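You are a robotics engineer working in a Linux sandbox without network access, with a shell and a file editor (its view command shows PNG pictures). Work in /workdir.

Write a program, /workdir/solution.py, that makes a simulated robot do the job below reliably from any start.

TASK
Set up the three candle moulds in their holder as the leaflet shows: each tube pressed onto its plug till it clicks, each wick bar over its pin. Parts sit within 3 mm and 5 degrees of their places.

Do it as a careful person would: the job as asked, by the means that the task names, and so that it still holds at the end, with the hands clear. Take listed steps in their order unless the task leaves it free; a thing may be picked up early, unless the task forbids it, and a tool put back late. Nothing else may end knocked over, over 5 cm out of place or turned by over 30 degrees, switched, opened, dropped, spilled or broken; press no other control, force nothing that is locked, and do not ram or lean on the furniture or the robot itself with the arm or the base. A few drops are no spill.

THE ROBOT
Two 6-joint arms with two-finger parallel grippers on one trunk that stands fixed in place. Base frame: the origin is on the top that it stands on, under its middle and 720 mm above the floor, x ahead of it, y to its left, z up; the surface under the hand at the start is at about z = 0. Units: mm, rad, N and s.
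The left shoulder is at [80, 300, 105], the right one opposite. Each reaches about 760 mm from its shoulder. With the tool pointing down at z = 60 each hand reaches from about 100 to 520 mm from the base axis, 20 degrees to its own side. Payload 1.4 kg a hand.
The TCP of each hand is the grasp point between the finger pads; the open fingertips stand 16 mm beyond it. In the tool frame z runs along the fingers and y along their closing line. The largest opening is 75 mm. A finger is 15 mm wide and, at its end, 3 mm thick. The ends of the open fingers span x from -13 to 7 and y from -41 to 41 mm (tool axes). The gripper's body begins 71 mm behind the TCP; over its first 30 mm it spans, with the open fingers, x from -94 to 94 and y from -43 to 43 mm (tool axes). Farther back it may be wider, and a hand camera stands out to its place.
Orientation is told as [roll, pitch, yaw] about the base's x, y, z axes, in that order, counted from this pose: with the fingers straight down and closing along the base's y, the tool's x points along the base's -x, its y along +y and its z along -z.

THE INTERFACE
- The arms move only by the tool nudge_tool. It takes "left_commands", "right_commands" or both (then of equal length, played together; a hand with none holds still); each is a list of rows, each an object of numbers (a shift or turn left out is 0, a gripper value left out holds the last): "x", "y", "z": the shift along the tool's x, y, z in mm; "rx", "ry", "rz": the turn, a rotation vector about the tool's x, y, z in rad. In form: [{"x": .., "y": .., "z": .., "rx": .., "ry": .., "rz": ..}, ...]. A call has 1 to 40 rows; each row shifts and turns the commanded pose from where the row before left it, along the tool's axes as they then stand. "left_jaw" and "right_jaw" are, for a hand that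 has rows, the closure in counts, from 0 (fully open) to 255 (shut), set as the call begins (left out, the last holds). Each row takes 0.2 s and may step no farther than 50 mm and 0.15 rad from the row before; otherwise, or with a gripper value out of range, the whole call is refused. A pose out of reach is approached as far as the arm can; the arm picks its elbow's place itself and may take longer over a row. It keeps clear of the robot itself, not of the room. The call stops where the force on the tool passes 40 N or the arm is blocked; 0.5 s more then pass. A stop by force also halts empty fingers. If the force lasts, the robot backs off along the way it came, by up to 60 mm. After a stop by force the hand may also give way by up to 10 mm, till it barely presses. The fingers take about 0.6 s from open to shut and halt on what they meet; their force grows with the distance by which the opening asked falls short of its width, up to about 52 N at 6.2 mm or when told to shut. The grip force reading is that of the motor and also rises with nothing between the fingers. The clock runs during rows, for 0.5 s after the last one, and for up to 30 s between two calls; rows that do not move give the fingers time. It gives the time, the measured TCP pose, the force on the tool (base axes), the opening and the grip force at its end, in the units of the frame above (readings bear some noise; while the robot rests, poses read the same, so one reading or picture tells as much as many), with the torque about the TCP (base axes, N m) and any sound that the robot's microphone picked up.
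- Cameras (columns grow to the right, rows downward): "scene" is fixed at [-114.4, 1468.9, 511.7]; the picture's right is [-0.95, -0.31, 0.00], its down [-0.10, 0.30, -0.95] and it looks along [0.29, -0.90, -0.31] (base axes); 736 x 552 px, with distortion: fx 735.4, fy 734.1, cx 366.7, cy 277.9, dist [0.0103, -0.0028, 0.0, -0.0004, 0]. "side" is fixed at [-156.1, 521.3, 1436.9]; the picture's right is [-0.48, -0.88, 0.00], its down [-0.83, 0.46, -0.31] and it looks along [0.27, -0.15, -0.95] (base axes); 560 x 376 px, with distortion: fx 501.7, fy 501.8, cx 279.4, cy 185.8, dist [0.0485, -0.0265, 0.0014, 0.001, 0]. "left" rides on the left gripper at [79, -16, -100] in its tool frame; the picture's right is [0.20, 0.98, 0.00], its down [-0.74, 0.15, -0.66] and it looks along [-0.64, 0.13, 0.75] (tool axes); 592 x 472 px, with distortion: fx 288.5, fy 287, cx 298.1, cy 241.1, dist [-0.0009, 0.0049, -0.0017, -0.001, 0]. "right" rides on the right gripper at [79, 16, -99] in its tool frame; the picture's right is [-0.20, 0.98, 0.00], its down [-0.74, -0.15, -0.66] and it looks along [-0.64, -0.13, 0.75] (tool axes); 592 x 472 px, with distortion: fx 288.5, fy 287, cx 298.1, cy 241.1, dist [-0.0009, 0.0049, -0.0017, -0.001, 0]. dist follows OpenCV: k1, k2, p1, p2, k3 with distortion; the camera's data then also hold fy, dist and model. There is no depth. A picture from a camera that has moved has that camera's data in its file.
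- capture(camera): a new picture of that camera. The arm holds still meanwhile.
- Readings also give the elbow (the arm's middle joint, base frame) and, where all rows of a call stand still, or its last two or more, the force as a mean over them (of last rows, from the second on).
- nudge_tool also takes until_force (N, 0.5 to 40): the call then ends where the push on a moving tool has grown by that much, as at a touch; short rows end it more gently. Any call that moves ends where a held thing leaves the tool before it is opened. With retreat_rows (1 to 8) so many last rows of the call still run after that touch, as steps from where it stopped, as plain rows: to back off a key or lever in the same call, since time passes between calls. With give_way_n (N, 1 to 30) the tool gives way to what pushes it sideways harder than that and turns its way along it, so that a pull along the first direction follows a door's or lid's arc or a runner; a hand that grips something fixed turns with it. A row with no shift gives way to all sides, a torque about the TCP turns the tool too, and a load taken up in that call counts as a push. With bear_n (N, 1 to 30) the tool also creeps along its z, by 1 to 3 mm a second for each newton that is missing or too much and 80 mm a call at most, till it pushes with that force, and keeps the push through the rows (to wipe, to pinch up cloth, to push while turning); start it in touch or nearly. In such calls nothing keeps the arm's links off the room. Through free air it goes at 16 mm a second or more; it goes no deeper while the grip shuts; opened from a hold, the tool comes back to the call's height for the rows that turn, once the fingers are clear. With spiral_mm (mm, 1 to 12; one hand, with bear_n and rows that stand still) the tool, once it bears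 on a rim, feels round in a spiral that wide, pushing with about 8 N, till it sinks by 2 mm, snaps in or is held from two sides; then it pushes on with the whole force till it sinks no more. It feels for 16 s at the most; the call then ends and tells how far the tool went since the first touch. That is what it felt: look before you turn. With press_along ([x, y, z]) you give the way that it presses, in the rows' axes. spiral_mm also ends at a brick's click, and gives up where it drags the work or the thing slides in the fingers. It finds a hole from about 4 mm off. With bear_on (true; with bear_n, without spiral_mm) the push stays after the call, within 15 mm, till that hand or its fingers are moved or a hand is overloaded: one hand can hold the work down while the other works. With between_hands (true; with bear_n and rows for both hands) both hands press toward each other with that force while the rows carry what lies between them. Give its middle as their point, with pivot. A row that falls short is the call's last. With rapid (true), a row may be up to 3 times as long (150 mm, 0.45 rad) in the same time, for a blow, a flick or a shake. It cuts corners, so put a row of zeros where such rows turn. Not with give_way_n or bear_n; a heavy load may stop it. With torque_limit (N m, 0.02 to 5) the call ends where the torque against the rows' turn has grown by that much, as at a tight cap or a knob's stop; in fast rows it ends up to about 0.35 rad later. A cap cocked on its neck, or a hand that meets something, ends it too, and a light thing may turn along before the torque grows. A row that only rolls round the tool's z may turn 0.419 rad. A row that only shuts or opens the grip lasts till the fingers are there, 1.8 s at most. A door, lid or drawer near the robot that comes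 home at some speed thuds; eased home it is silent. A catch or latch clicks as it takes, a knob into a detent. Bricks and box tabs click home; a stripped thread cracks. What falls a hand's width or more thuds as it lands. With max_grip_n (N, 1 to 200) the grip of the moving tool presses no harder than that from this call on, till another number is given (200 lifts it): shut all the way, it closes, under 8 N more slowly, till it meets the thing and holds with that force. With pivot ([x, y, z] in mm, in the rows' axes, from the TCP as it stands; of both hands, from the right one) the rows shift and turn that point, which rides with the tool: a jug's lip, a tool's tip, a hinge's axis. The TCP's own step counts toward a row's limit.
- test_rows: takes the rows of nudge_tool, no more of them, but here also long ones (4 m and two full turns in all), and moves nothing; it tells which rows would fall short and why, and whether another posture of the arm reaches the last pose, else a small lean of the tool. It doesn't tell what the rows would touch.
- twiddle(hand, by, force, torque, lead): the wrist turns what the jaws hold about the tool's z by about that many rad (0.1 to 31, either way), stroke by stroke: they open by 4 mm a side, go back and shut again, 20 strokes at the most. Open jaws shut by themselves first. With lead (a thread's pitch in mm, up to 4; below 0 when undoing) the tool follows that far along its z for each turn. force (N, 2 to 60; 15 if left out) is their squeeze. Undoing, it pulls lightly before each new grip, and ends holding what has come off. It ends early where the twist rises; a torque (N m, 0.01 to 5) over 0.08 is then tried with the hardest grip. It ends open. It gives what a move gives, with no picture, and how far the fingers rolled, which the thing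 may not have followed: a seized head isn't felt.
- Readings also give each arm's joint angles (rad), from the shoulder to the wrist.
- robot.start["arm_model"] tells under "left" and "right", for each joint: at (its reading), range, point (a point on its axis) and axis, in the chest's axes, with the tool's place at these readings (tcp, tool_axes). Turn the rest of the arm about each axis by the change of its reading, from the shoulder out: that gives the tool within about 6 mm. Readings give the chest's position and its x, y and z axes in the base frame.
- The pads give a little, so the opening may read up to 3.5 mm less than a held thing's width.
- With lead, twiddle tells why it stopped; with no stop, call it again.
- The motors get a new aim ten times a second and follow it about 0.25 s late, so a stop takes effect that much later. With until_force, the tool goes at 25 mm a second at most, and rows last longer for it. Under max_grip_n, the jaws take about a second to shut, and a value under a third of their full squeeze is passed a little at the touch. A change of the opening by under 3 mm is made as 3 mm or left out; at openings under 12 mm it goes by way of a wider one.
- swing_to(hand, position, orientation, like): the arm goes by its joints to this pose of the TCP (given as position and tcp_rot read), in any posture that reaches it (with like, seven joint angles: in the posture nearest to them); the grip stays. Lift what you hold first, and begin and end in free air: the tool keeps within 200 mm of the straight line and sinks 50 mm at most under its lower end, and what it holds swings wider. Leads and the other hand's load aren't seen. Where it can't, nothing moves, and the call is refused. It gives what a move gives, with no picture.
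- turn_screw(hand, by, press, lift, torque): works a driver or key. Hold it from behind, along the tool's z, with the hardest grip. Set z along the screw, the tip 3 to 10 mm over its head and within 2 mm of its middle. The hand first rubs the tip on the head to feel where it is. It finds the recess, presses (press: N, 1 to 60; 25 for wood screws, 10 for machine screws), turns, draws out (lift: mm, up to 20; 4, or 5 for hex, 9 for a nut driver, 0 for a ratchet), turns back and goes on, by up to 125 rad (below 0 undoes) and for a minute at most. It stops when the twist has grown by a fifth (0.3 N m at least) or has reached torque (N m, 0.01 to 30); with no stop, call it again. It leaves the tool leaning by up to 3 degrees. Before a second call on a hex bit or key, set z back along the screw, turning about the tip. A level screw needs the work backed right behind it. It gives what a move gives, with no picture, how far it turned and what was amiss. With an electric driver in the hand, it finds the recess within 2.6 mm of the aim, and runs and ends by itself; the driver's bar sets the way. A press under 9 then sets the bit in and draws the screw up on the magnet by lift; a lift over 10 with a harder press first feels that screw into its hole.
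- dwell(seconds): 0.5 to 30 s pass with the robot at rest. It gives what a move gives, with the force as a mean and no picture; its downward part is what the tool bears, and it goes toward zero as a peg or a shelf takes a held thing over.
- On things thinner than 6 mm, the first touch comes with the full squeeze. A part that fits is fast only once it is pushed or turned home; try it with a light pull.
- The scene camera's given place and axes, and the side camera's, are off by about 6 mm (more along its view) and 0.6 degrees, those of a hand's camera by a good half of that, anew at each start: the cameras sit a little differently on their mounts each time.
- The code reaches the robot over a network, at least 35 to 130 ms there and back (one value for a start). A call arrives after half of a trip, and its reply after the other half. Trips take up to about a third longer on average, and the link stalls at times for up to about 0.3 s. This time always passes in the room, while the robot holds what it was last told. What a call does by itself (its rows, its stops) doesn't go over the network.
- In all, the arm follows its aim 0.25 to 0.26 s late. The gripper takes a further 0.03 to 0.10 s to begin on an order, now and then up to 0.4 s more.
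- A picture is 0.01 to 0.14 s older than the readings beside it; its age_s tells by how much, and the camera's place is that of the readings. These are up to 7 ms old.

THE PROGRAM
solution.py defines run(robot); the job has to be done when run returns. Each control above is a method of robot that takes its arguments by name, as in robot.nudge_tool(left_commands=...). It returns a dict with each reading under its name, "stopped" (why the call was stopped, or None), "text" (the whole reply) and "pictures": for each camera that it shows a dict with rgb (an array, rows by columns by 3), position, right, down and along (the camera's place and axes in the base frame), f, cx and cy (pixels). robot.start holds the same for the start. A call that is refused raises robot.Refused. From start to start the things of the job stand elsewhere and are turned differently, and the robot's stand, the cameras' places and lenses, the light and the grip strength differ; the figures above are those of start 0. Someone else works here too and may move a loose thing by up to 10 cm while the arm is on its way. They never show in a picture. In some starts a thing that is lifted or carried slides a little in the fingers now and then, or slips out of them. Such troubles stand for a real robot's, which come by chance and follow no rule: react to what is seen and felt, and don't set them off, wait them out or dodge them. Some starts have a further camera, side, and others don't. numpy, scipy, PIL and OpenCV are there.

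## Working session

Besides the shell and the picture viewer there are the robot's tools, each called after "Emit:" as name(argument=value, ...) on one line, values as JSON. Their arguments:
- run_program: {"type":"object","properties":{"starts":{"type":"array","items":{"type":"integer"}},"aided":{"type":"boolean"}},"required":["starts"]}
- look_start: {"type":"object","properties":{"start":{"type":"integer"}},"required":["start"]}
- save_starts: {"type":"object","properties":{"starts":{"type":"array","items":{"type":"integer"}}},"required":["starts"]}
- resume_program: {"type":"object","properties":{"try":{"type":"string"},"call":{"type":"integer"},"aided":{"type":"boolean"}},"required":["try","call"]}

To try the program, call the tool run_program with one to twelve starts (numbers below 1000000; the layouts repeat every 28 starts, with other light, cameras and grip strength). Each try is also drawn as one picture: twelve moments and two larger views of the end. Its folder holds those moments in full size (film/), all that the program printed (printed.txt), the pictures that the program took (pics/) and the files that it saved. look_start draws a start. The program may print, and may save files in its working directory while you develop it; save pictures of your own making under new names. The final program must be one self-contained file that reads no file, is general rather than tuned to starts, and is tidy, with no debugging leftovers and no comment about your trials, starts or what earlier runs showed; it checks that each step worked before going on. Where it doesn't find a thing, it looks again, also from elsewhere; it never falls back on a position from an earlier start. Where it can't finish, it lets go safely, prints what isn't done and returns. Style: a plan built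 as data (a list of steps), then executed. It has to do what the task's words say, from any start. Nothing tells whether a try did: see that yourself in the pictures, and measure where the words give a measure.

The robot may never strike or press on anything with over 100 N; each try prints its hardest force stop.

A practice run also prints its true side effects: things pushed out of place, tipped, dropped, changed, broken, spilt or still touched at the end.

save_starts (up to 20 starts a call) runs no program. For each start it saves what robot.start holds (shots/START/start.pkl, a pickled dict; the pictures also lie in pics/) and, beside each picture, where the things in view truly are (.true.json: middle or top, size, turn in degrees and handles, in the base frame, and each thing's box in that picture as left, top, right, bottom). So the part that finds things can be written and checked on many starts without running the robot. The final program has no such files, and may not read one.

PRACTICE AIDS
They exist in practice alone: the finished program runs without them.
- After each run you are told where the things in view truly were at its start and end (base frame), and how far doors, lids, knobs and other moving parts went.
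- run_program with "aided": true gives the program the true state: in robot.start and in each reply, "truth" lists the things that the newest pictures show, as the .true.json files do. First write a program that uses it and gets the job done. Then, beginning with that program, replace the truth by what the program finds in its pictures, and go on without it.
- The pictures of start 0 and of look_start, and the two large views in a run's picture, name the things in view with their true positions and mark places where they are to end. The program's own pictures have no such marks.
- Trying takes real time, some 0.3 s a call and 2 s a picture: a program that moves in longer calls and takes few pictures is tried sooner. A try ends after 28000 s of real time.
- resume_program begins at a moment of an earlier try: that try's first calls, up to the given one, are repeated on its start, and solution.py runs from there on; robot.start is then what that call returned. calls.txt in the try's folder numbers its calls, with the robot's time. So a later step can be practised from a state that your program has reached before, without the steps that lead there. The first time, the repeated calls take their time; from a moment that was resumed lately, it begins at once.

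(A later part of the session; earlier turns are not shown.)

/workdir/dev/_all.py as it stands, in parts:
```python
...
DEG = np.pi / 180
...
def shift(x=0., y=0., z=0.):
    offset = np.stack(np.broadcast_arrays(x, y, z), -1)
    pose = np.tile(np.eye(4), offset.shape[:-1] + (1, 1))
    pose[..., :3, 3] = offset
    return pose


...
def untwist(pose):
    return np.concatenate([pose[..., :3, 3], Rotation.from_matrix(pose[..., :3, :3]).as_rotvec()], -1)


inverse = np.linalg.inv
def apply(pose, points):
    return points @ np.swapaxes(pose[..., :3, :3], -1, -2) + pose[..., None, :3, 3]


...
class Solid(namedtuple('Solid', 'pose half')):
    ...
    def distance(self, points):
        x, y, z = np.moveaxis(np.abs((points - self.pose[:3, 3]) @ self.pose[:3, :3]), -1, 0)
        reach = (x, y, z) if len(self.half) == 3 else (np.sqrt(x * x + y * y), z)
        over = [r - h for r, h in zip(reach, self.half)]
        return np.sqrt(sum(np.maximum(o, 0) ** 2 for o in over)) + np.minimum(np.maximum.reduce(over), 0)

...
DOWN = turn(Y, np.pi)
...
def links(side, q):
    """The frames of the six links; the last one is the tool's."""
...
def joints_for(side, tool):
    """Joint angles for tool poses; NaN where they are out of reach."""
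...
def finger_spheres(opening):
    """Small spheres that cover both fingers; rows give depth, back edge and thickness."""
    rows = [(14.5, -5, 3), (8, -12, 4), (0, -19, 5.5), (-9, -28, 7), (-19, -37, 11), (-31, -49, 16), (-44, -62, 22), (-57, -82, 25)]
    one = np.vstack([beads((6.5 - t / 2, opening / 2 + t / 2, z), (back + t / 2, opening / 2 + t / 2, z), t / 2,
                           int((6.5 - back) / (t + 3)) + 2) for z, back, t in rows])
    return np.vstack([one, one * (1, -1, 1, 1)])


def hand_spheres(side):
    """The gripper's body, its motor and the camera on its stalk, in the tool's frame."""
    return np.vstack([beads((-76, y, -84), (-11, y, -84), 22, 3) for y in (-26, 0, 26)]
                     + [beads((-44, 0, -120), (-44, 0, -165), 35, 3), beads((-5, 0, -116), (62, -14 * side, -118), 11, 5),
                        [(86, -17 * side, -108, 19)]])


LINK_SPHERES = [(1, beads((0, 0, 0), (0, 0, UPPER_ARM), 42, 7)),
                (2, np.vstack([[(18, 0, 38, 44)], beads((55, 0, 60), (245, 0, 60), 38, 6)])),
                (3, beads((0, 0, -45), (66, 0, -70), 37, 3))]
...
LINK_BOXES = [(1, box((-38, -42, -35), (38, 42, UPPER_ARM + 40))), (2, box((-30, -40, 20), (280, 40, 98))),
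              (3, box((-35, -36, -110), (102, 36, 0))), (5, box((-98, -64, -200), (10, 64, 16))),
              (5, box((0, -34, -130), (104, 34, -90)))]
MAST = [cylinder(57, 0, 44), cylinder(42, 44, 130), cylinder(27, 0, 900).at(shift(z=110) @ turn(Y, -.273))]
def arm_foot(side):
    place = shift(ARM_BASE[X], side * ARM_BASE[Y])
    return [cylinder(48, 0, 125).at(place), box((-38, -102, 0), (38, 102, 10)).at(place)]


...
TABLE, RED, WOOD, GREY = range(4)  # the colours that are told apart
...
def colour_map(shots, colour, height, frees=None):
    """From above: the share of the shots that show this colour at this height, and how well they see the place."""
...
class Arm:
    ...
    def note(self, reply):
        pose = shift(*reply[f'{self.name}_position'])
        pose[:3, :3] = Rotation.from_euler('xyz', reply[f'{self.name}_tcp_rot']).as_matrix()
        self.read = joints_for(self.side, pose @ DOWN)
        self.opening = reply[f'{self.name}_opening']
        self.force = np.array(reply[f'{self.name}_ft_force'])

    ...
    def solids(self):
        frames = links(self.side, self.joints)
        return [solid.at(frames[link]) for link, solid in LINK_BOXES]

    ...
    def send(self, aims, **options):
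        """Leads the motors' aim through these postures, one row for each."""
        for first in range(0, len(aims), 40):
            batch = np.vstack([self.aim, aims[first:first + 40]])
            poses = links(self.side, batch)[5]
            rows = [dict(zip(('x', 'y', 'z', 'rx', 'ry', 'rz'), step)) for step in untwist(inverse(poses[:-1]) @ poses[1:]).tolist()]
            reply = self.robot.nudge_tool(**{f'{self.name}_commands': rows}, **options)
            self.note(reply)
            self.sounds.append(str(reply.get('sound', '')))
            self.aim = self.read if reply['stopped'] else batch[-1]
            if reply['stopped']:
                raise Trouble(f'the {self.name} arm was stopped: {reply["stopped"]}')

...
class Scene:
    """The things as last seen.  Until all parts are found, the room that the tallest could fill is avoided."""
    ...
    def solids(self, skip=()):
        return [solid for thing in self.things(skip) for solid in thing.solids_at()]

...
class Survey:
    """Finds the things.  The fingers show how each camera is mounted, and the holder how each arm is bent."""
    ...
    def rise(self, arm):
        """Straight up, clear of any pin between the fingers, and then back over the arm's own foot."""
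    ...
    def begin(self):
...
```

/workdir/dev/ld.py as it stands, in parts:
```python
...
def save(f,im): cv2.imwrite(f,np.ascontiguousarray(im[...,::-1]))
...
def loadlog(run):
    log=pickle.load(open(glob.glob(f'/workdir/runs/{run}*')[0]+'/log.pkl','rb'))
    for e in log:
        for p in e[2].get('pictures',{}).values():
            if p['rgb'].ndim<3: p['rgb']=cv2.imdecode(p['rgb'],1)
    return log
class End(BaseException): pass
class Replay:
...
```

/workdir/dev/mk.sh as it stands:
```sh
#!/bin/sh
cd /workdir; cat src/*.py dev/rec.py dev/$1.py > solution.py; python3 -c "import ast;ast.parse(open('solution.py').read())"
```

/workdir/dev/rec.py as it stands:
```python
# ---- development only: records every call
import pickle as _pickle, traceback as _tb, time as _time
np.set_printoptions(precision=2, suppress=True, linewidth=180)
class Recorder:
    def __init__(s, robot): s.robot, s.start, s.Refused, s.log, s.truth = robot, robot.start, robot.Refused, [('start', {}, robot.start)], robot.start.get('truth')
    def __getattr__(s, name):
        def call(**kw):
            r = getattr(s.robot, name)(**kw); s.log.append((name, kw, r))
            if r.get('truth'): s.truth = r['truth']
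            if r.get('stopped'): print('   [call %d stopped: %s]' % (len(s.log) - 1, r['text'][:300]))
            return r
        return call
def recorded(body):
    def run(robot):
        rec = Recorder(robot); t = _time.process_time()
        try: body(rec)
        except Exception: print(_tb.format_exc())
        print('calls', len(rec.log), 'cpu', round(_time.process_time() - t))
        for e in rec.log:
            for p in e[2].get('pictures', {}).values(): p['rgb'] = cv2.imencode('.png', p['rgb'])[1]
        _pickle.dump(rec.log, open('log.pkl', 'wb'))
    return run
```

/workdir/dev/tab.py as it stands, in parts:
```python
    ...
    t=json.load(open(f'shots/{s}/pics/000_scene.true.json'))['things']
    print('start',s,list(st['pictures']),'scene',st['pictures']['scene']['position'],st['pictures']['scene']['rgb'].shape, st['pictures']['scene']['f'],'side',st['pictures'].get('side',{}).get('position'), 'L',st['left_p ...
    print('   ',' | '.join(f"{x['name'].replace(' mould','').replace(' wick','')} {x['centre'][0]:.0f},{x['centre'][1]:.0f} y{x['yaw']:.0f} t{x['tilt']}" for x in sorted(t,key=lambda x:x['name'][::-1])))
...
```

View /workdir/pics/a.png

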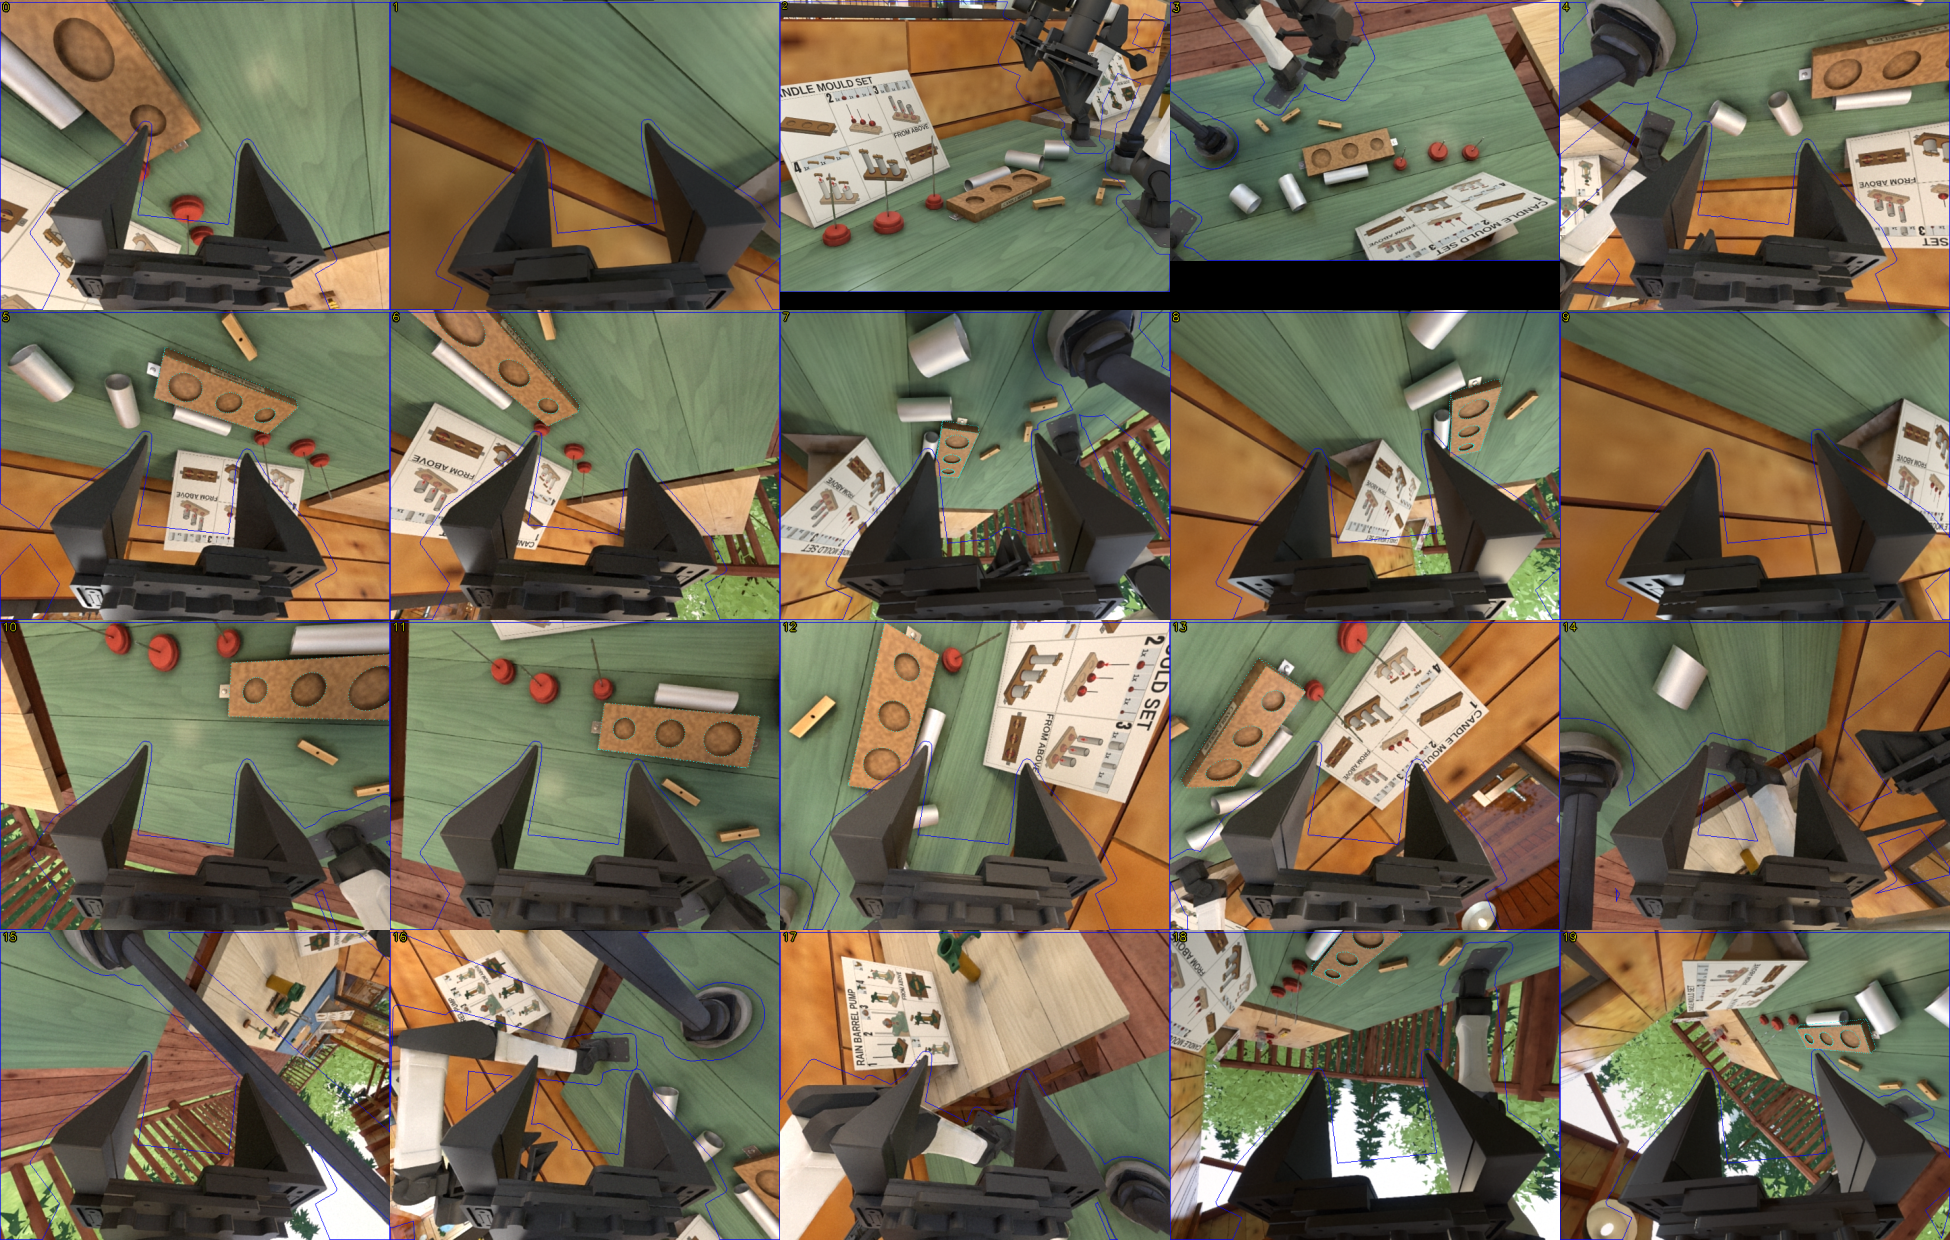

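```bash
cd /workdir; cat > dev/t.py <<'E'
from ld import *
r=Replay('007');sc=Scene(r);sv=Survey(sc)
def why(arm,q):
    F=links(arm.side,q);G=LINK_SPHERES+[(5,hand_spheres(arm.side)),(5,finger_spheres(75))];C=np.vstack([apply(F[l],s[:,:3]) for l,s in G]);R=np.concatenate([s[:,3] for l,s in G])
    o=sc.arms[sc.arms[0] is arm]
    for n,L in dict(things=sc.solids(),walls=sc.walls,mast=MAST,other=o.solids()).items(): print(n,[(round((s.distance(C)-R).min()),int((s.distance(C)-R).argmin())) for s in L])
def route(arm,goal,*a):
    if arm.name=='right' and len(sv.shots)>=18:
        why(arm,arm.joints);print(untwist(sc.leaflet.pose),untwist(sc.holder.pose),[(inverse(sc.holder.pose)@w.pose)[1,3] for w in sc.walls])
        if len(sv.shots)>=20:
            for k in np.linspace(0,1,9): why(arm,arm.joints*(1-k)+k*goal)
            raise End()
    return Scene.route(sc,arm,goal,*a)
sc.route=route
try: sv.begin()
except End: pass
m=[colour_map(sv.shots,c,z)[0] for c,z in ((RED,12),(TABLE,0),(GREY,20),(WOOD,15))]
im=(np.clip(m[0][...,None]*[255,0,0]+m[1][...,None]*[0,100,0]+m[2][...,None]*[200,200,255]+m[3][...,None]*[255,200,0],0,255)).astype(np.uint8)
save('pics/a.png',cv2.resize(im[::-1],None,fx=2.5,fy=2.5))
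E
python3 dev/t.py
```

```text
things [(389, 35), (345, 69), (371, 69)]
walls [(130, 104), (459, 6)]
mast [(218, 0), (223, 1), (239, 4)]
other [(384, 7), (195, 11), (103, 11), (13, 7), (120, 8)]
[700.   108.     0.    -0.    -0.    -2.18] [365.95 197.07   0.     0.     0.     0.81] [np.float64(-726.0017208352557), np.float64(664.1543368920421)]
things [(332, 35), (330, 70), (342, 70)]
walls [(246, 34), (479, 7)]
mast [(209, 0), (216, 0), (219, 69)]
other [(240, 69), (105, 23), (54, 13), (44, 9), (120, 11)]
[700.   108.     0.    -0.    -0.    -2.18] [366.07 197.11   0.     0.     0.     0.81] [np.float64(-725.9278504723324), np.float64(664.2035442309439)]
things [(388, 0), (355, 70), (399, 70)]
walls [(164, 34), (433, 7)]
mast [(213, 0), (221, 0), (236, 0)]
other [(321, 23), (146, 17), (77, 15), (46, 10), (126, 12)]
[700.   108.     0.    -0.    -0.    -2.18] [365.89 196.82   0.     0.     0.     0.81] [np.float64(-725.9031576774419), np.float64(664.2846839733074)]
things [(388, 0), (355, 70), (399, 70)]
walls [(164, 34), (433, 7)]
mast [(213, 0), (221, 0), (236, 0)]
other [(321, 23), (146, 17), (77, 15), (46, 10), (126, 12)]
things [(388, 0), (325, 70), (368, 70)]
walls [(183, 34), (449, 7)]
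mast [(213, 0), (220, 0), (235, 0)]
other [(302, 69), (143, 23), (76, 13), (43, 9), (125, 11)]
things [(370, 35), (295, 72), (335, 70)]
walls [(195, 100), (466, 7)]
mast [(212, 0), (220, 0), (235, 0)]
other [(293, 69), (155, 23), (74, 12), (39, 7), (124, 10)]
things [(351, 35), (267, 72), (302, 70)]
walls [(195, 104), (483, 7)]
mast [(212, 0), (220, 0), (235, 0)]
other [(299, 67), (166, 12), (74, 12), (25, 7), (124, 9)]
things [(341, 35), (241, 72), (271, 72)]
walls [(180, 104), (499, 7)]
mast [(212, 0), (219, 0), (234, 0)]
other [(291, 65), (162, 11), (77, 11), (11, 6), (124, 8)]
things [(322, 70), (218, 72), (243, 72)]
walls [(176, 17), (512, 0)]
mast [(211, 0), (219, 0), (234, 0)]
other [(260, 34), (161, 10), (83, 10), (-1, 6), (124, 7)]
things [(298, 70), (190, 104), (221, 72)]
walls [(167, 16), (512, 0)]
mast [(211, 0), (218, 1), (234, 0)]
other [(238, 34), (162, 9), (90, 8), (11, 6), (132, 7)]
things [(283, 70), (154, 69), (202, 86)]
walls [(159, 16), (512, 0)]
mast [(210, 0), (217, 1), (233, 0)]
other [(252, 34), (164, 8), (99, 8), (35, 6), (146, 7)]
things [(271, 72), (103, 69), (173, 104)]
walls [(153, 16), (511, 0)]
mast [(210, 0), (215, 1), (232, 1)]
other [(298, 34), (168, 8), (114, 7), (59, 7), (166, 7)]
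```

View /workdir/pics/a.png

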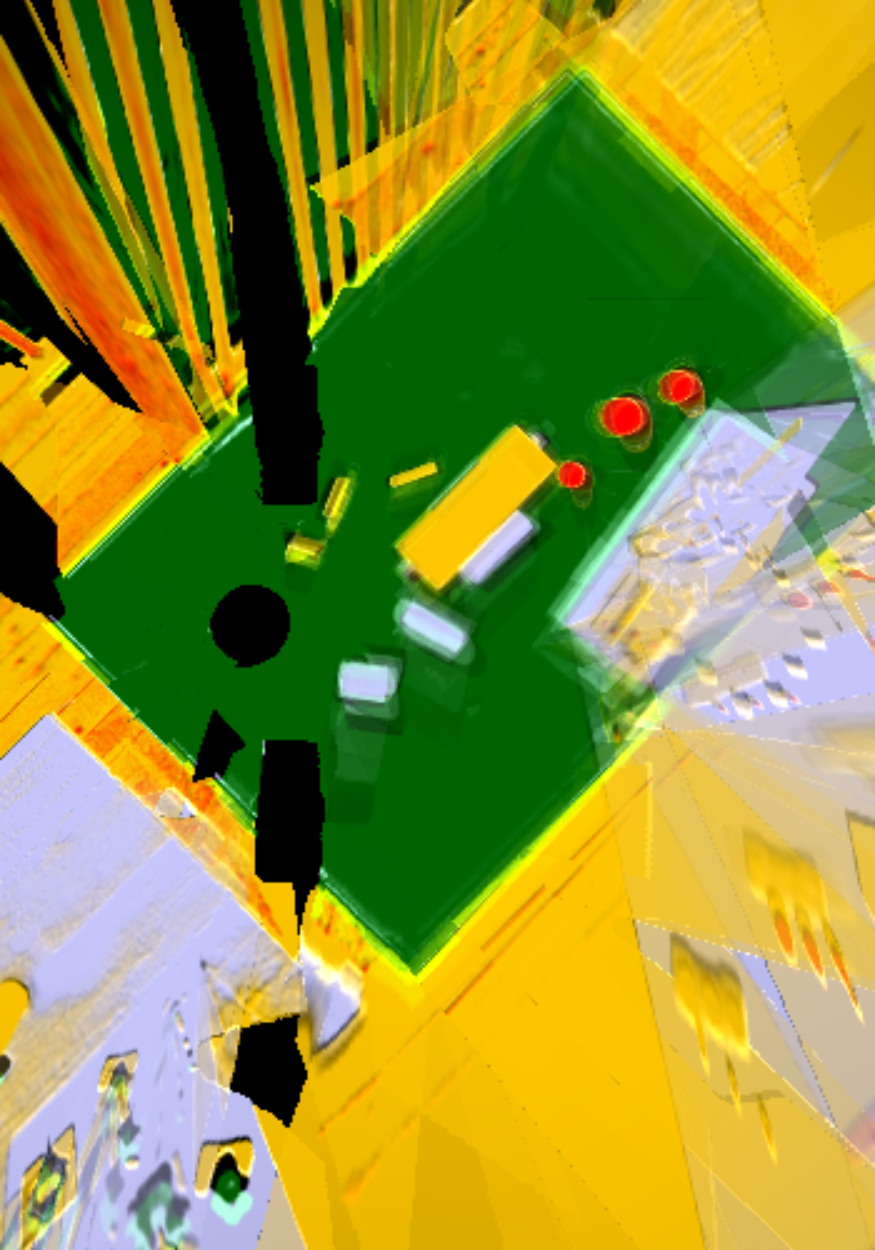

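```bash
cd /workdir; cat > dev/t.py <<'E'
from ld import *
L=loadlog('007')
for i,(n,k,r) in enumerate(L):
    if n=='nudge_tool' and i>30: print(i,{a:len(b) for a,b in k.items()},r['clock'],r['left_position'],r['left_joint angles'],r['right_position'],r['stopped'],r['text'][:260].replace('\n',' '))
E
python3 dev/t.py
```

```text
32 {'left_commands': 15} 70.1 [-9.1, 86.8, 338.1] [2.065, -0.632, 0.0, 1.644, 1.274, 1.548, -1.511] [252.2, -300.0, 250.5] None clock: 70.1 left_position: [-9.1, 86.8, 338.1] left_tcp_rot: [0.852, -0.06, 2.67] left_ft_force: [1.6, -1.3, 3.2] left_torque: [0.02, 0.09, 0.01] left_opening: 75.0 left_gripper_force: 0.0 left_joint angles: [2.065, -0.632, 0.0, 1.644, 1.274, 1.548, -1.511] le
34 {'left_commands': 40} 79.5 [35.9, 5.1, 342.2] [1.299, -0.173, 0.0, 1.3, 1.361, 1.14, 0.967] [252.2, -300.0, 250.6] None clock: 79.5 left_position: [35.9, 5.1, 342.2] left_tcp_rot: [-0.761, -0.071, -0.45] left_ft_force: [-0.8, -0.9, 1.3] left_torque: [0.08, -0.09, 0.09] left_opening: 75.0 left_gripper_force: 0.0 left_joint angles: [1.299, -0.173, 0.0, 1.3, 1.361, 1.14, 0.967] le
35 {'left_commands': 4} 81.0 [18.7, 2.8, 367.4] [1.269, -0.162, 0.0, 1.279, 1.333, 0.935, 0.977] [252.2, -300.0, 250.6] None clock: 81.0 left_position: [18.7, 2.8, 367.4] left_tcp_rot: [-0.903, 0.021, -0.537] left_ft_force: [-1.3, 1.5, -2.7] left_torque: [0.05, -0.02, 0.04] left_opening: 75.0 left_gripper_force: 0.0 left_joint angles: [1.269, -0.162, 0.0, 1.279, 1.333, 0.935, 0.977]
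37 {'left_commands': 20} 86.3 [-117.7, -182.5, 404.3] [1.709, 0.452, 0.0, 0.635, 1.084, 1.126, 1.887] [252.1, -300.0, 250.6] None clock: 86.3 left_position: [-117.7, -182.5, 404.3] left_tcp_rot: [-0.948, 0.51, -0.327] left_ft_force: [1.8, 7.4, -7.5] left_torque: [-0.06, 0.01, 0.04] left_opening: 75.0 left_gripper_force: 0.1 left_joint angles: [1.709, 0.452, 0.0, 0.635, 1.084, 1.126, 1.88
39 {'left_commands': 34} 87.6 [-44.1, -186.9, 391.4] [1.562, 0.401, 0.0, 0.71, 1.115, 1.143, 1.787] [252.1, -300.0, 250.6] None clock: 87.6 left_position: [-44.1, -186.9, 391.4] left_tcp_rot: [-0.913, 0.431, -0.202] left_ft_force: [-1.0, 4.5, -7.2] left_torque: [-0.05, 0.01, 0.03] left_opening: 75.0 left_gripper_force: 0.1 left_joint angles: [1.562, 0.401, 0.0, 0.71, 1.115, 1.143, 1.78
40 {'right_commands': 20} 93.2 [-43.9, -186.9, 392.7] [1.562, 0.401, 0.0, 0.705, 1.117, 1.143, 1.787] [231.9, -128.8, 303.6] None clock: 93.2 left_position: [-43.9, -186.9, 392.7] left_tcp_rot: [-0.916, 0.43, -0.203] left_ft_force: [-0.7, 2.0, -2.6] left_torque: [-0.04, 0.03, 0.02] left_opening: 75.0 left_gripper_force: 0.0 left_joint angles: [1.562, 0.401, 0.0, 0.705, 1.117, 1.143, 1.78
42 {'right_commands': 11} 96.7 [-43.8, -186.8, 393.0] [1.562, 0.401, 0.0, 0.705, 1.117, 1.143, 1.787] [269.9, -235.2, 356.1] None clock: 96.7 left_position: [-43.8, -186.8, 393.0] left_tcp_rot: [-0.918, 0.43, -0.202] left_ft_force: [-0.1, 0.8, -3.0] left_torque: [-0.01, 0.05, 0.0] left_opening: 75.0 left_gripper_force: 0.0 left_joint angles: [1.562, 0.401, 0.0, 0.705, 1.117, 1.143, 1.787
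```

```bash
cd /workdir; cat > dev/t.py <<'E'
from ld import *
L=loadlog('007')
for i in (37,39,40,41): print(i,L[i][2]['text'],[k for k in L[i][2] if not k.startswith(('left','right'))])
print(open('runs/007_start4/calls.txt').read()[-900:])
E
python3 dev/t.py; ls runs/007_start4/film
```

```text
37 clock: 86.3
left_position: [-117.7, -182.5, 404.3]
left_tcp_rot: [-0.948, 0.51, -0.327]
left_ft_force: [1.8, 7.4, -7.5]
left_torque: [-0.06, 0.01, 0.04]
left_opening: 75.0
left_gripper_force: 0.1
left_joint angles: [1.709, 0.452, 0.0, 0.635, 1.084, 1.126, 1.887]
left_elbow: [41.0, 166.0, 342.0]
left hand out of reach, approached as far as the arm can: row 19 (row 19: the arm would meet the other arm; short by 10.0 mm and 0.017 rad)
right_position: [252.1, -300.0, 250.6]
right_tcp_rot: [-0.005, -0.384, 0.002]
right_ft_force: [0.2, 0.5, 0.8]
right_torque: [-0.02, -0.02, -0.02]
right_opening: 75.0
right_gripper_force: 0.0
right_joint angles: [0.003, -0.344, 0.0, 1.583, 1.518, 1.576, 0.003]
right_elbow: [-9.1, -300.0, 354.1]
left joints allow a turn about the tool's z of: [0.175, 0.0]
chest position: [0.1, 0.2, 105.0]
chest axes: [[1.0, 0.0, 0.0], [0.0, 1.0, 0.0], [0.0, 0.0, 1.0]] ['stopped', 'text', 'clock', 'chest position', 'chest axes', 'pictures']
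39 clock: 87.6
left_position: [-44.1, -186.9, 391.4]
left_tcp_rot: [-0.913, 0.431, -0.202]
left_ft_force: [-1.0, 4.5, -7.2]
left_torque: [-0.05, 0.01, 0.03]
left_opening: 75.0
left_gripper_force: 0.1
left_joint angles: [1.562, 0.401, 0.0, 0.71, 1.115, 1.143, 1.787]
left_elbow: [60.9, 177.0, 348.1]
left hand out of reach, approached as far as the arm can: row 3 (row 3: the arm would meet the other arm; short by 4.0 mm and 0.0 rad)
right_position: [252.1, -300.0, 250.6]
right_tcp_rot: [-0.005, -0.384, 0.002]
right_ft_force: [-1.1, 0.5, -0.3]
right_torque: [-0.04, -0.02, -0.05]
right_opening: 75.0
right_gripper_force: 0.1
right_joint angles: [0.003, -0.344, 0.0, 1.583, 1.518, 1.576, 0.002]
right_elbow: [-9.1, -300.0, 354.1]
left joints allow a turn about the tool's z of: [0.349, 0.0]
chest position: [0.1, 0.2, 105.0]
chest axes: [[1.0, 0.0, 0.0], [0.0, 1.0, 0.0], [0.0, 0.0, 1.0]] ['stopped', 'text', 'clock', 'chest position', 'chest axes', 'pictures']
40 clock: 93.2
left_position: [-43.9, -186.9, 392.7]
left_tcp_rot: [-0.916, 0.43, -0.203]
left_ft_force: [-0.7, 2.0, -2.6]
left_torque: [-0.04, 0.03, 0.02]
left_opening: 75.0
left_gripper_force: 0.0
left_joint angles: [1.562, 0.401, 0.0, 0.705, 1.117, 1.143, 1.787]
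left_elbow: [60.9, 177.0, 348.1]
right_position: [231.9, -128.8, 303.6]
right_tcp_rot: [-0.337, -0.857, 1.759]
right_ft_force: [0.7, -0.1, 2.0]
right_torque: [-0.05, 0.09, -0.05]
right_opening: 75.0
right_gripper_force: 0.0
right_joint angles: [0.494, -0.452, 0.0, 1.609, 1.276, 0.951, -0.874]
right_elbow: [-24.1, -345.0, 343.0]
right joints allow a turn about the tool's z of: [3.316, -1.047]
chest position: [0.1, 0.2, 105.0]
chest axes: [[1.0, 0.0, 0.0], [0.0, 1.0, 0.0], [0.0, 0.0, 1.0]] ['stopped', 'text', 'clock', 'chest position', 'chest axes', 'pictures']
41 taken ['stopped', 'text', 'taken', 'pictures']
1 0.1 s capture
2 2.3 s nudge_tool
3 4.5 s nudge_tool
4 4.7 s capture
5 6.9 s nudge_tool
6 9.1 s nudge_tool
7 9.2 s capture
8 9.4 s capture
9 13.0 s nudge_tool
10 13.1 s capture
11 15.6 s nudge_tool
12 15.7 s capture
13 18.1 s nudge_tool
14 18.2 s capture
15 23.2 s nudge_tool
16 23.3 s capture
17 25.7 s nudge_tool
18 25.8 s capture
19 28.3 s nudge_tool
20 28.4 s capture
21 39.8 s nudge_tool
22 39.9 s capture
23 42.4 s nudge_tool
24 42.5 s capture
25 51.6 s nudge_tool
26 54.2 s nudge_tool
27 54.4 s capture
28 58.0 s nudge_tool
29 58.1 s capture
30 66.1 s nudge_tool
31 66.2 s capture
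32 70.1 s nudge_tool
33 70.2 s capture
34 79.5 s nudge_tool
35 81.0 s nudge_tool
36 81.1 s capture
37 86.3 s nudge_tool
38 86.4 s capture
39 87.6 s nudge_tool
40 93.2 s nudge_tool
41 93.3 s capture
42 96.7 s nudge_tool
43 96.8 s capture

00_0s.png
01_7s.png
02_9s.png
03_23s.png
04_28s.png
05_40s.png
06_52s.png
07_58s.png
08_66s.png
09_86s.png
10_93s.png
11_97s.png
```

View /workdir/runs/007_start4/film.png

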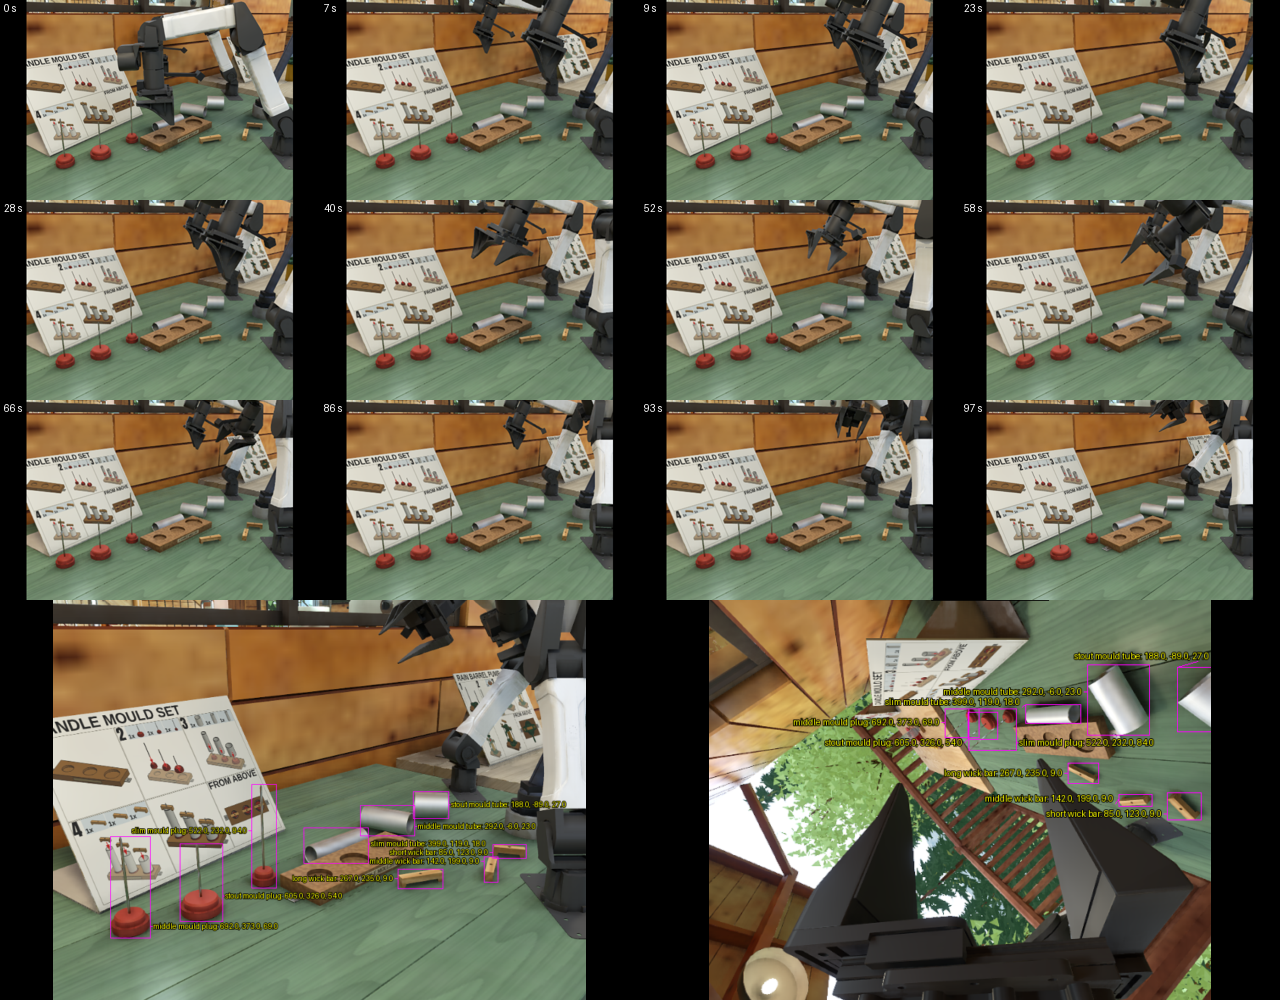

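```bash
cd /workdir; cat > dev/x2.py <<'E'
import re
def body(robot):
    scene=Scene(robot);sv=Survey(scene)
    for a in scene.arms: sv.rise(a)
    for p in scene.parts: p.pose=shift(5000)
    def cats(arm,Q,op=75):
        F=links(arm.side,Q);G=LINK_SPHERES+[(5,hand_spheres(arm.side)),(5,finger_spheres(op))];C=np.concatenate([apply(F[l],s[:,:3]) for l,s in G],1);R=np.concatenate([s[:,3] for l,s in G])
        o=scene.arms[scene.arms[0] is arm];n=sum(len(s) for _,s in LINK_SPHERES)
        d=lambda L,k=0:np.min([(s.distance(C[:,k:])-R[k:]).min(1) for s in L],0)
        return np.array([d(o.solids()),d(arm_foot(o.side)),d(MAST),d(arm_foot(arm.side),7),(LINK_BOXES[0][1].distance(apply(inverse(F[1]),C[:,n:]))-R[n:]).min(1),(C[:,7:,2]-R[7:]).min(1)]).T
    arm=scene.arms[0];rng=np.random.default_rng(0);first=True
    for c in range(6):
        k=0
        for it in range(4000):
            q=rng.uniform(np.array([-80,-50,30,-80,20,-115])*DEG,np.array([165,100,170,85,160,115])*DEG)
            e=cats(arm,q[None])[0]
            if not(-25<e[c]<5 and np.delete(e,c).min()>25): continue
            Q=np.linspace(arm.aim,q,40);E=cats(arm,Q)
            if np.delete(E,c,1).min()<15: continue
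            P=links(arm.side,Q)[5];rows=[dict(zip(('x','y','z','rx','ry','rz'),s)) for s in untwist(inverse(P[:-1])@P[1:]).tolist()]
            try: r=robot.test_rows(left_commands=rows)
            except robot.Refused as x: print('refused',x);continue
            if first: print(r);first=False
            m=re.search(r'row (\d+): ([^;)]*)',r['text'])
            print(c,(E[int(m.group(1))],E[int(m.group(1))-1][c].round(),m.group(2)) if m else ('ok',E.min(0),r['text'][:80]))
            k+=1
            if k>=14: break
    T=links(1,arm.read+np.array([3,2,2,2,2,2])*DEG)[5]
    r=robot.swing_to(hand='left',position=T[:3,3].tolist(),orientation=Rotation.from_matrix((T@DOWN)[:3,:3]).as_euler('xyz').tolist());print(r['text']);arm.note(r);arm.aim=joints_for(1,T);print((arm.aim-arm.read)/DEG)
    for d in (5,-10,10,-5):
        arm.send(np.array([arm.aim+d*DEG*k/4 for k in (1,2,3,4,4)]));print((arm.aim-arm.read)/DEG)
    T=links(1,arm.read)[5]
    r=robot.swing_to(hand='left',position=T[:3,3].tolist(),orientation=Rotation.from_matrix((T@DOWN)[:3,:3]).as_euler('xyz').tolist());arm.note(r);arm.aim=joints_for(1,T);print(r['clock'],(arm.aim-arm.read)/DEG)
    for d in (5,-10,10,-5):
        arm.send(np.array([arm.aim+d*DEG*k/4 for k in (1,2,3,4,4)]));print((arm.aim-arm.read)/DEG)
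run=recorded(body)
E
dev/mk.sh x2
```

```text
(no output)
```

Emit:
run_program(starts=[4])

```text
start 4: the program ran to its end; ended at 32 s after 50 calls; force stops 0; side effects: none; picture: runs/008_start4/film.png
truly, at the start (base frame, mm): slim mould plug middle [522.0, 232.0, 84.0], turned -51.0 degrees; short wick bar middle [85.0, 123.0, 9.0], turned -15.0 degrees; middle mould plug middle [692.0, 373.0, 69.0], turned 131.0 degrees; middle wick bar middle [142.0, 199.0, 9.0], turned 67.0 degrees; stout mould plug middle [605.0, 326.0, 54.0], turned 175.0 degrees; long wick bar middle [267.0, 235.0, 9.0], turned -161.0 degrees; slim mould tube middle [399.0, 119.0, 18.0], turned -138.0 degrees; middle mould tube middle [292.0, -6.0, 23.0], turned 150.0 degrees; stout mould tube middle [188.0, -89.0, 27.0], turned -7.0 degrees; leaflet middle [703.0, 111.0, 133.0], turned -126.0 degrees
truly, at the end (base frame, mm): slim mould plug middle [522.0, 232.0, 84.0], turned -51.0 degrees; short wick bar middle [85.0, 123.0, 9.0], turned -15.0 degrees; middle mould plug middle [692.0, 373.0, 69.0], turned 131.0 degrees; middle wick bar middle [142.0, 199.0, 9.0], turned 67.0 degrees; stout mould plug middle [605.0, 326.0, 54.0], turned 175.0 degrees; long wick bar middle [267.0, 235.0, 9.0], turned -161.0 degrees; slim mould tube middle [399.0, 119.0, 18.0], turned -138.0 degrees; middle mould tube middle [292.0, -6.0, 23.0], turned 150.0 degrees; stout mould tube middle [188.0, -89.0, 27.0], turned -7.0 degrees
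, 446.  , -30.73, 238.82, 234.53, 363.82]), np.float64(-14.0), "the arm would meet the robot's body")
2 ('ok', array([ 72.2 , 299.56,  -6.34, 175.68,  62.26, 235.03]), 'every row is in reach')
4 ('ok', array([312.75, 301.23,  57.98,  44.8 ,  -1.31, 109.37]), 'every row is in reach')
4 (array([333.36, 303.55,  59.05,  32.77,   3.6 ,  64.01]), np.float64(7.0), "the arm would meet the robot's body")
4 ('ok', array([441.27, 424.81, 215.35,  42.77,  -8.79,  45.45]), 'every row is in reach')
5 ('ok', array([471.2 , 464.81, 218.56, 151.29,  62.26, -23.8 ]), 'every row is in reach')
5 ('ok', array([471.2 , 463.73, 217.51, 175.68,  62.26, -15.13]), 'every row is in reach')
5 ('ok', array([425.87, 459.85, 214.66, 174.82,  62.26, -19.71]), 'every row is in reach')
5 ('ok', array([151.  , 265.9 , 154.66, 174.28,  62.26, -11.77]), 'every row is in reach')
5 ('ok', array([471.2 , 464.81, 218.56, 155.01,  62.26,  -5.56]), 'every row is in reach')
5 ('ok', array([471.2 , 464.81, 218.56, 175.68,  62.26, -22.59]), 'every row is in reach')
5 ('ok', array([242.32, 342.27, 191.29, 171.86,  62.26,  -8.31]), 'every row is in reach')
5 ('ok', array([259.18, 281.23, 177.81, 108.31,  62.26, -19.61]), 'every row is in reach')
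5 ('ok', array([471.2 , 464.81, 218.56, 174.62,  62.26, -17.07]), 'every row is in reach')
5 ('ok', array([470.96, 464.76, 218.51, 175.68,  62.26, -17.78]), 'every row is in reach')
5 ('ok', array([332.56, 455.48, 210.25, 163.41,  62.26,  -3.52]), 'every row is in reach')
5 ('ok', array([203.79, 184.06,  55.36,  64.27,  40.08, -12.93]), 'every row is in reach')
5 ('ok', array([460.73, 464.56, 218.31,  94.03,  62.26, -15.29]), 'every row is in reach')
5 ('ok', array([452.51, 452.06, 214.45,  83.28,  61.58,  -0.77]), 'every row is in reach')
Traceback (most recent call last):
  File "solution.py", line 1045, in run
    try: body(rec)
         ~~~~^^^^^
  File "solution.py", line 1080, in body
    r=robot.swing_to(hand='left',position=T[:3,3].tolist(),orientation=Rotation.from_matrix((T@DOWN)[:3,:3]).as_euler('xyz').tolist());print(r['text']);arm.note(r);arm.aim=joints_for(1,T);print((arm.aim-arm.read)/DEG)
  File "solution.py", line 1037, in call
    r = getattr(s.robot, name)(**kw); s.log.append((name, kw, r))
Refused: it found no way there; nothing moved

calls 50 cpu 18
```

```bash
cd /workdir; cat runs/008_start4/printed.txt | cut -c1-260
```

```text
{'stopped': None, 'text': 'left hand would fall short: row 38, 39 (row 38: the arm would meet the other arm; short by 24.0 mm and 0.052 rad; no clear posture reaches the last pose from here; it does with the tool turned by [-0.489, 0.017, 0.192] rad about the 
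0 (array([ -2.58, 122.12,  51.73, 228.16, 174.7 , 233.33]), np.float64(7.0), 'the arm would meet the other arm')
0 ('ok', array([  0.07, 293.26, 170.35, 175.68,  62.26, 235.03]), 'every row is in reach')
0 (array([ -0.29,  81.37, 100.3 , 227.95, 192.66, 199.4 ]), np.float64(1.0), 'the arm would meet the other arm')
0 ('ok', array([ -7.71, 268.86, 119.63, 174.85,  62.26, 235.03]), 'every row is in reach')
0 ('ok', array([-15.93, 290.64, 183.82, 174.51,  62.26, 235.03]), 'every row is in reach')
0 (array([-14.81,  90.32, 139.06, 221.91, 114.24, 150.64]), np.float64(-11.0), 'the arm would meet the other arm')
0 ('ok', array([ -8.51, 238.19, 122.51, 170.24,  62.26, 234.99]), 'every row is in reach')
0 ('ok', array([-15.54, 127.7 ,  76.01, 170.42,  62.26, 233.24]), 'every row is in reach')
0 (array([-16.66, 202.31,  88.97, 230.52, 243.76, 305.62]), np.float64(-13.0), 'the arm would meet the other arm')
0 (array([-13.26, 154.06,  77.08, 235.01, 242.86, 239.62]), np.float64(3.0), 'the arm would meet the other arm')
0 ('ok', array([ -1.13, 218.79, 147.97, 175.68,  62.26, 235.03]), 'every row is in reach')
0 (array([ -8.51, 154.01, 127.91, 228.08, 185.85, 127.81]), np.float64(1.0), 'the arm would meet the other arm')
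0 ('ok', array([ -8.28, 285.05, 175.81, 173.17,  62.26, 235.03]), 'every row is in reach')
0 ('ok', array([ -8.8 , 230.31, 188.23, 175.68,  62.26, 235.03]), 'every row is in reach')
2 (array([185.16, 181.99, -33.02, 133.6 , 131.9 , 104.39]), np.float64(-17.0), "the arm would meet the robot's body")
2 (array([118.47, 117.5 ,  -7.35, 168.19, 174.88,  82.11]), np.float64(0.0), "the arm would meet the robot's body")
2 (array([ 97.76, 203.86, -28.79, 232.24, 253.66, 286.88]), np.float64(-13.0), "the arm would meet the robot's body")
2 (array([ 61.89, 253.43, -46.83, 235.63, 245.44, 305.7 ]), np.float64(-31.0), "the arm would meet the robot's body")
2 (array([152.96, 344.6 , -31.98, 218.68, 251.8 , 343.18]), np.float64(-18.0), "the arm would meet the robot's body")
2 ('ok', array([123.7 , 122.08,   3.7 , 159.42,  62.26,  88.88]), 'every row is in reach')
2 ('ok', array([119.97, 208.24,  -1.85, 175.68,  62.26, 225.3 ]), 'every row is in reach')
2 ('ok', array([164.79, 142.27,   3.21, 106.63,  62.26,  71.32]), 'every row is in reach')
2 (array([ 92.04, 119.05, -22.42, 229.97, 166.37, 122.66]), np.float64(-15.0), "the arm would meet the robot's body")
2 (array([ 35.73, 229.28,  48.5 , 237.65, 217.94, 345.75]), np.float64(56.0), 'the arm would meet the other arm')
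2 ('ok', array([180.85, 176.45,  -0.11,  76.86,  62.26,  54.41]), 'every row is in reach')
2 (array([231.16, 447.43,  15.37, 237.42, 236.32, 361.64]), np.float64(25.0), "the arm would meet the robot's body")
2 (array([216.13, 446.  , -30.73, 238.82, 234.53, 363.82]), np.float64(-14.0), "the arm would meet the robot's body")
2 ('ok', array([ 72.2 , 299.56,  -6.34, 175.68,  62.26, 235.03]), 'every row is in reach')
4 ('ok', array([312.75, 301.23,  57.98,  44.8 ,  -1.31, 109.37]), 'every row is in reach')
4 (array([333.36, 303.55,  59.05,  32.77,   3.6 ,  64.01]), np.float64(7.0), "the arm would meet the robot's body")
4 ('ok', array([441.27, 424.81, 215.35,  42.77,  -8.79,  45.45]), 'every row is in reach')
5 ('ok', array([471.2 , 464.81, 218.56, 151.29,  62.26, -23.8 ]), 'every row is in reach')
5 ('ok', array([471.2 , 463.73, 217.51, 175.68,  62.26, -15.13]), 'every row is in reach')
5 ('ok', array([425.87, 459.85, 214.66, 174.82,  62.26, -19.71]), 'every row is in reach')
5 ('ok', array([151.  , 265.9 , 154.66, 174.28,  62.26, -11.77]), 'every row is in reach')
5 ('ok', array([471.2 , 464.81, 218.56, 155.01,  62.26,  -5.56]), 'every row is in reach')
5 ('ok', array([471.2 , 464.81, 218.56, 175.68,  62.26, -22.59]), 'every row is in reach')
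5 ('ok', array([242.32, 342.27, 191.29, 171.86,  62.26,  -8.31]), 'every row is in reach')
5 ('ok', array([259.18, 281.23, 177.81, 108.31,  62.26, -19.61]), 'every row is in reach')
5 ('ok', array([471.2 , 464.81, 218.56, 174.62,  62.26, -17.07]), 'every row is in reach')
5 ('ok', array([470.96, 464.76, 218.51, 175.68,  62.26, -17.78]), 'every row is in reach')
5 ('ok', array([332.56, 455.48, 210.25, 163.41,  62.26,  -3.52]), 'every row is in reach')
5 ('ok', array([203.79, 184.06,  55.36,  64.27,  40.08, -12.93]), 'every row is in reach')
5 ('ok', array([460.73, 464.56, 218.31,  94.03,  62.26, -15.29]), 'every row is in reach')
5 ('ok', array([452.51, 452.06, 214.45,  83.28,  61.58,  -0.77]), 'every row is in reach')
Traceback (most recent call last):
  File "solution.py", line 1045, in run
    try: body(rec)
         ~~~~^^^^^
  File "solution.py", line 1080, in body
    r=robot.swing_to(hand='left',position=T[:3,3].tolist(),orientation=Rotation.from_matrix((T@DOWN)[:3,:3]).as_euler('xyz').tolist());print(r['text']);arm.note(r);arm.aim=joints_for(1,T);print((arm.aim-arm.read)/DEG)
  File "solution.py", line 1037, in call
    r = getattr(s.robot, name)(**kw); s.log.append((name, kw, r))
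Refused: it found no way there; nothing moved

calls 50 cpu 18
```

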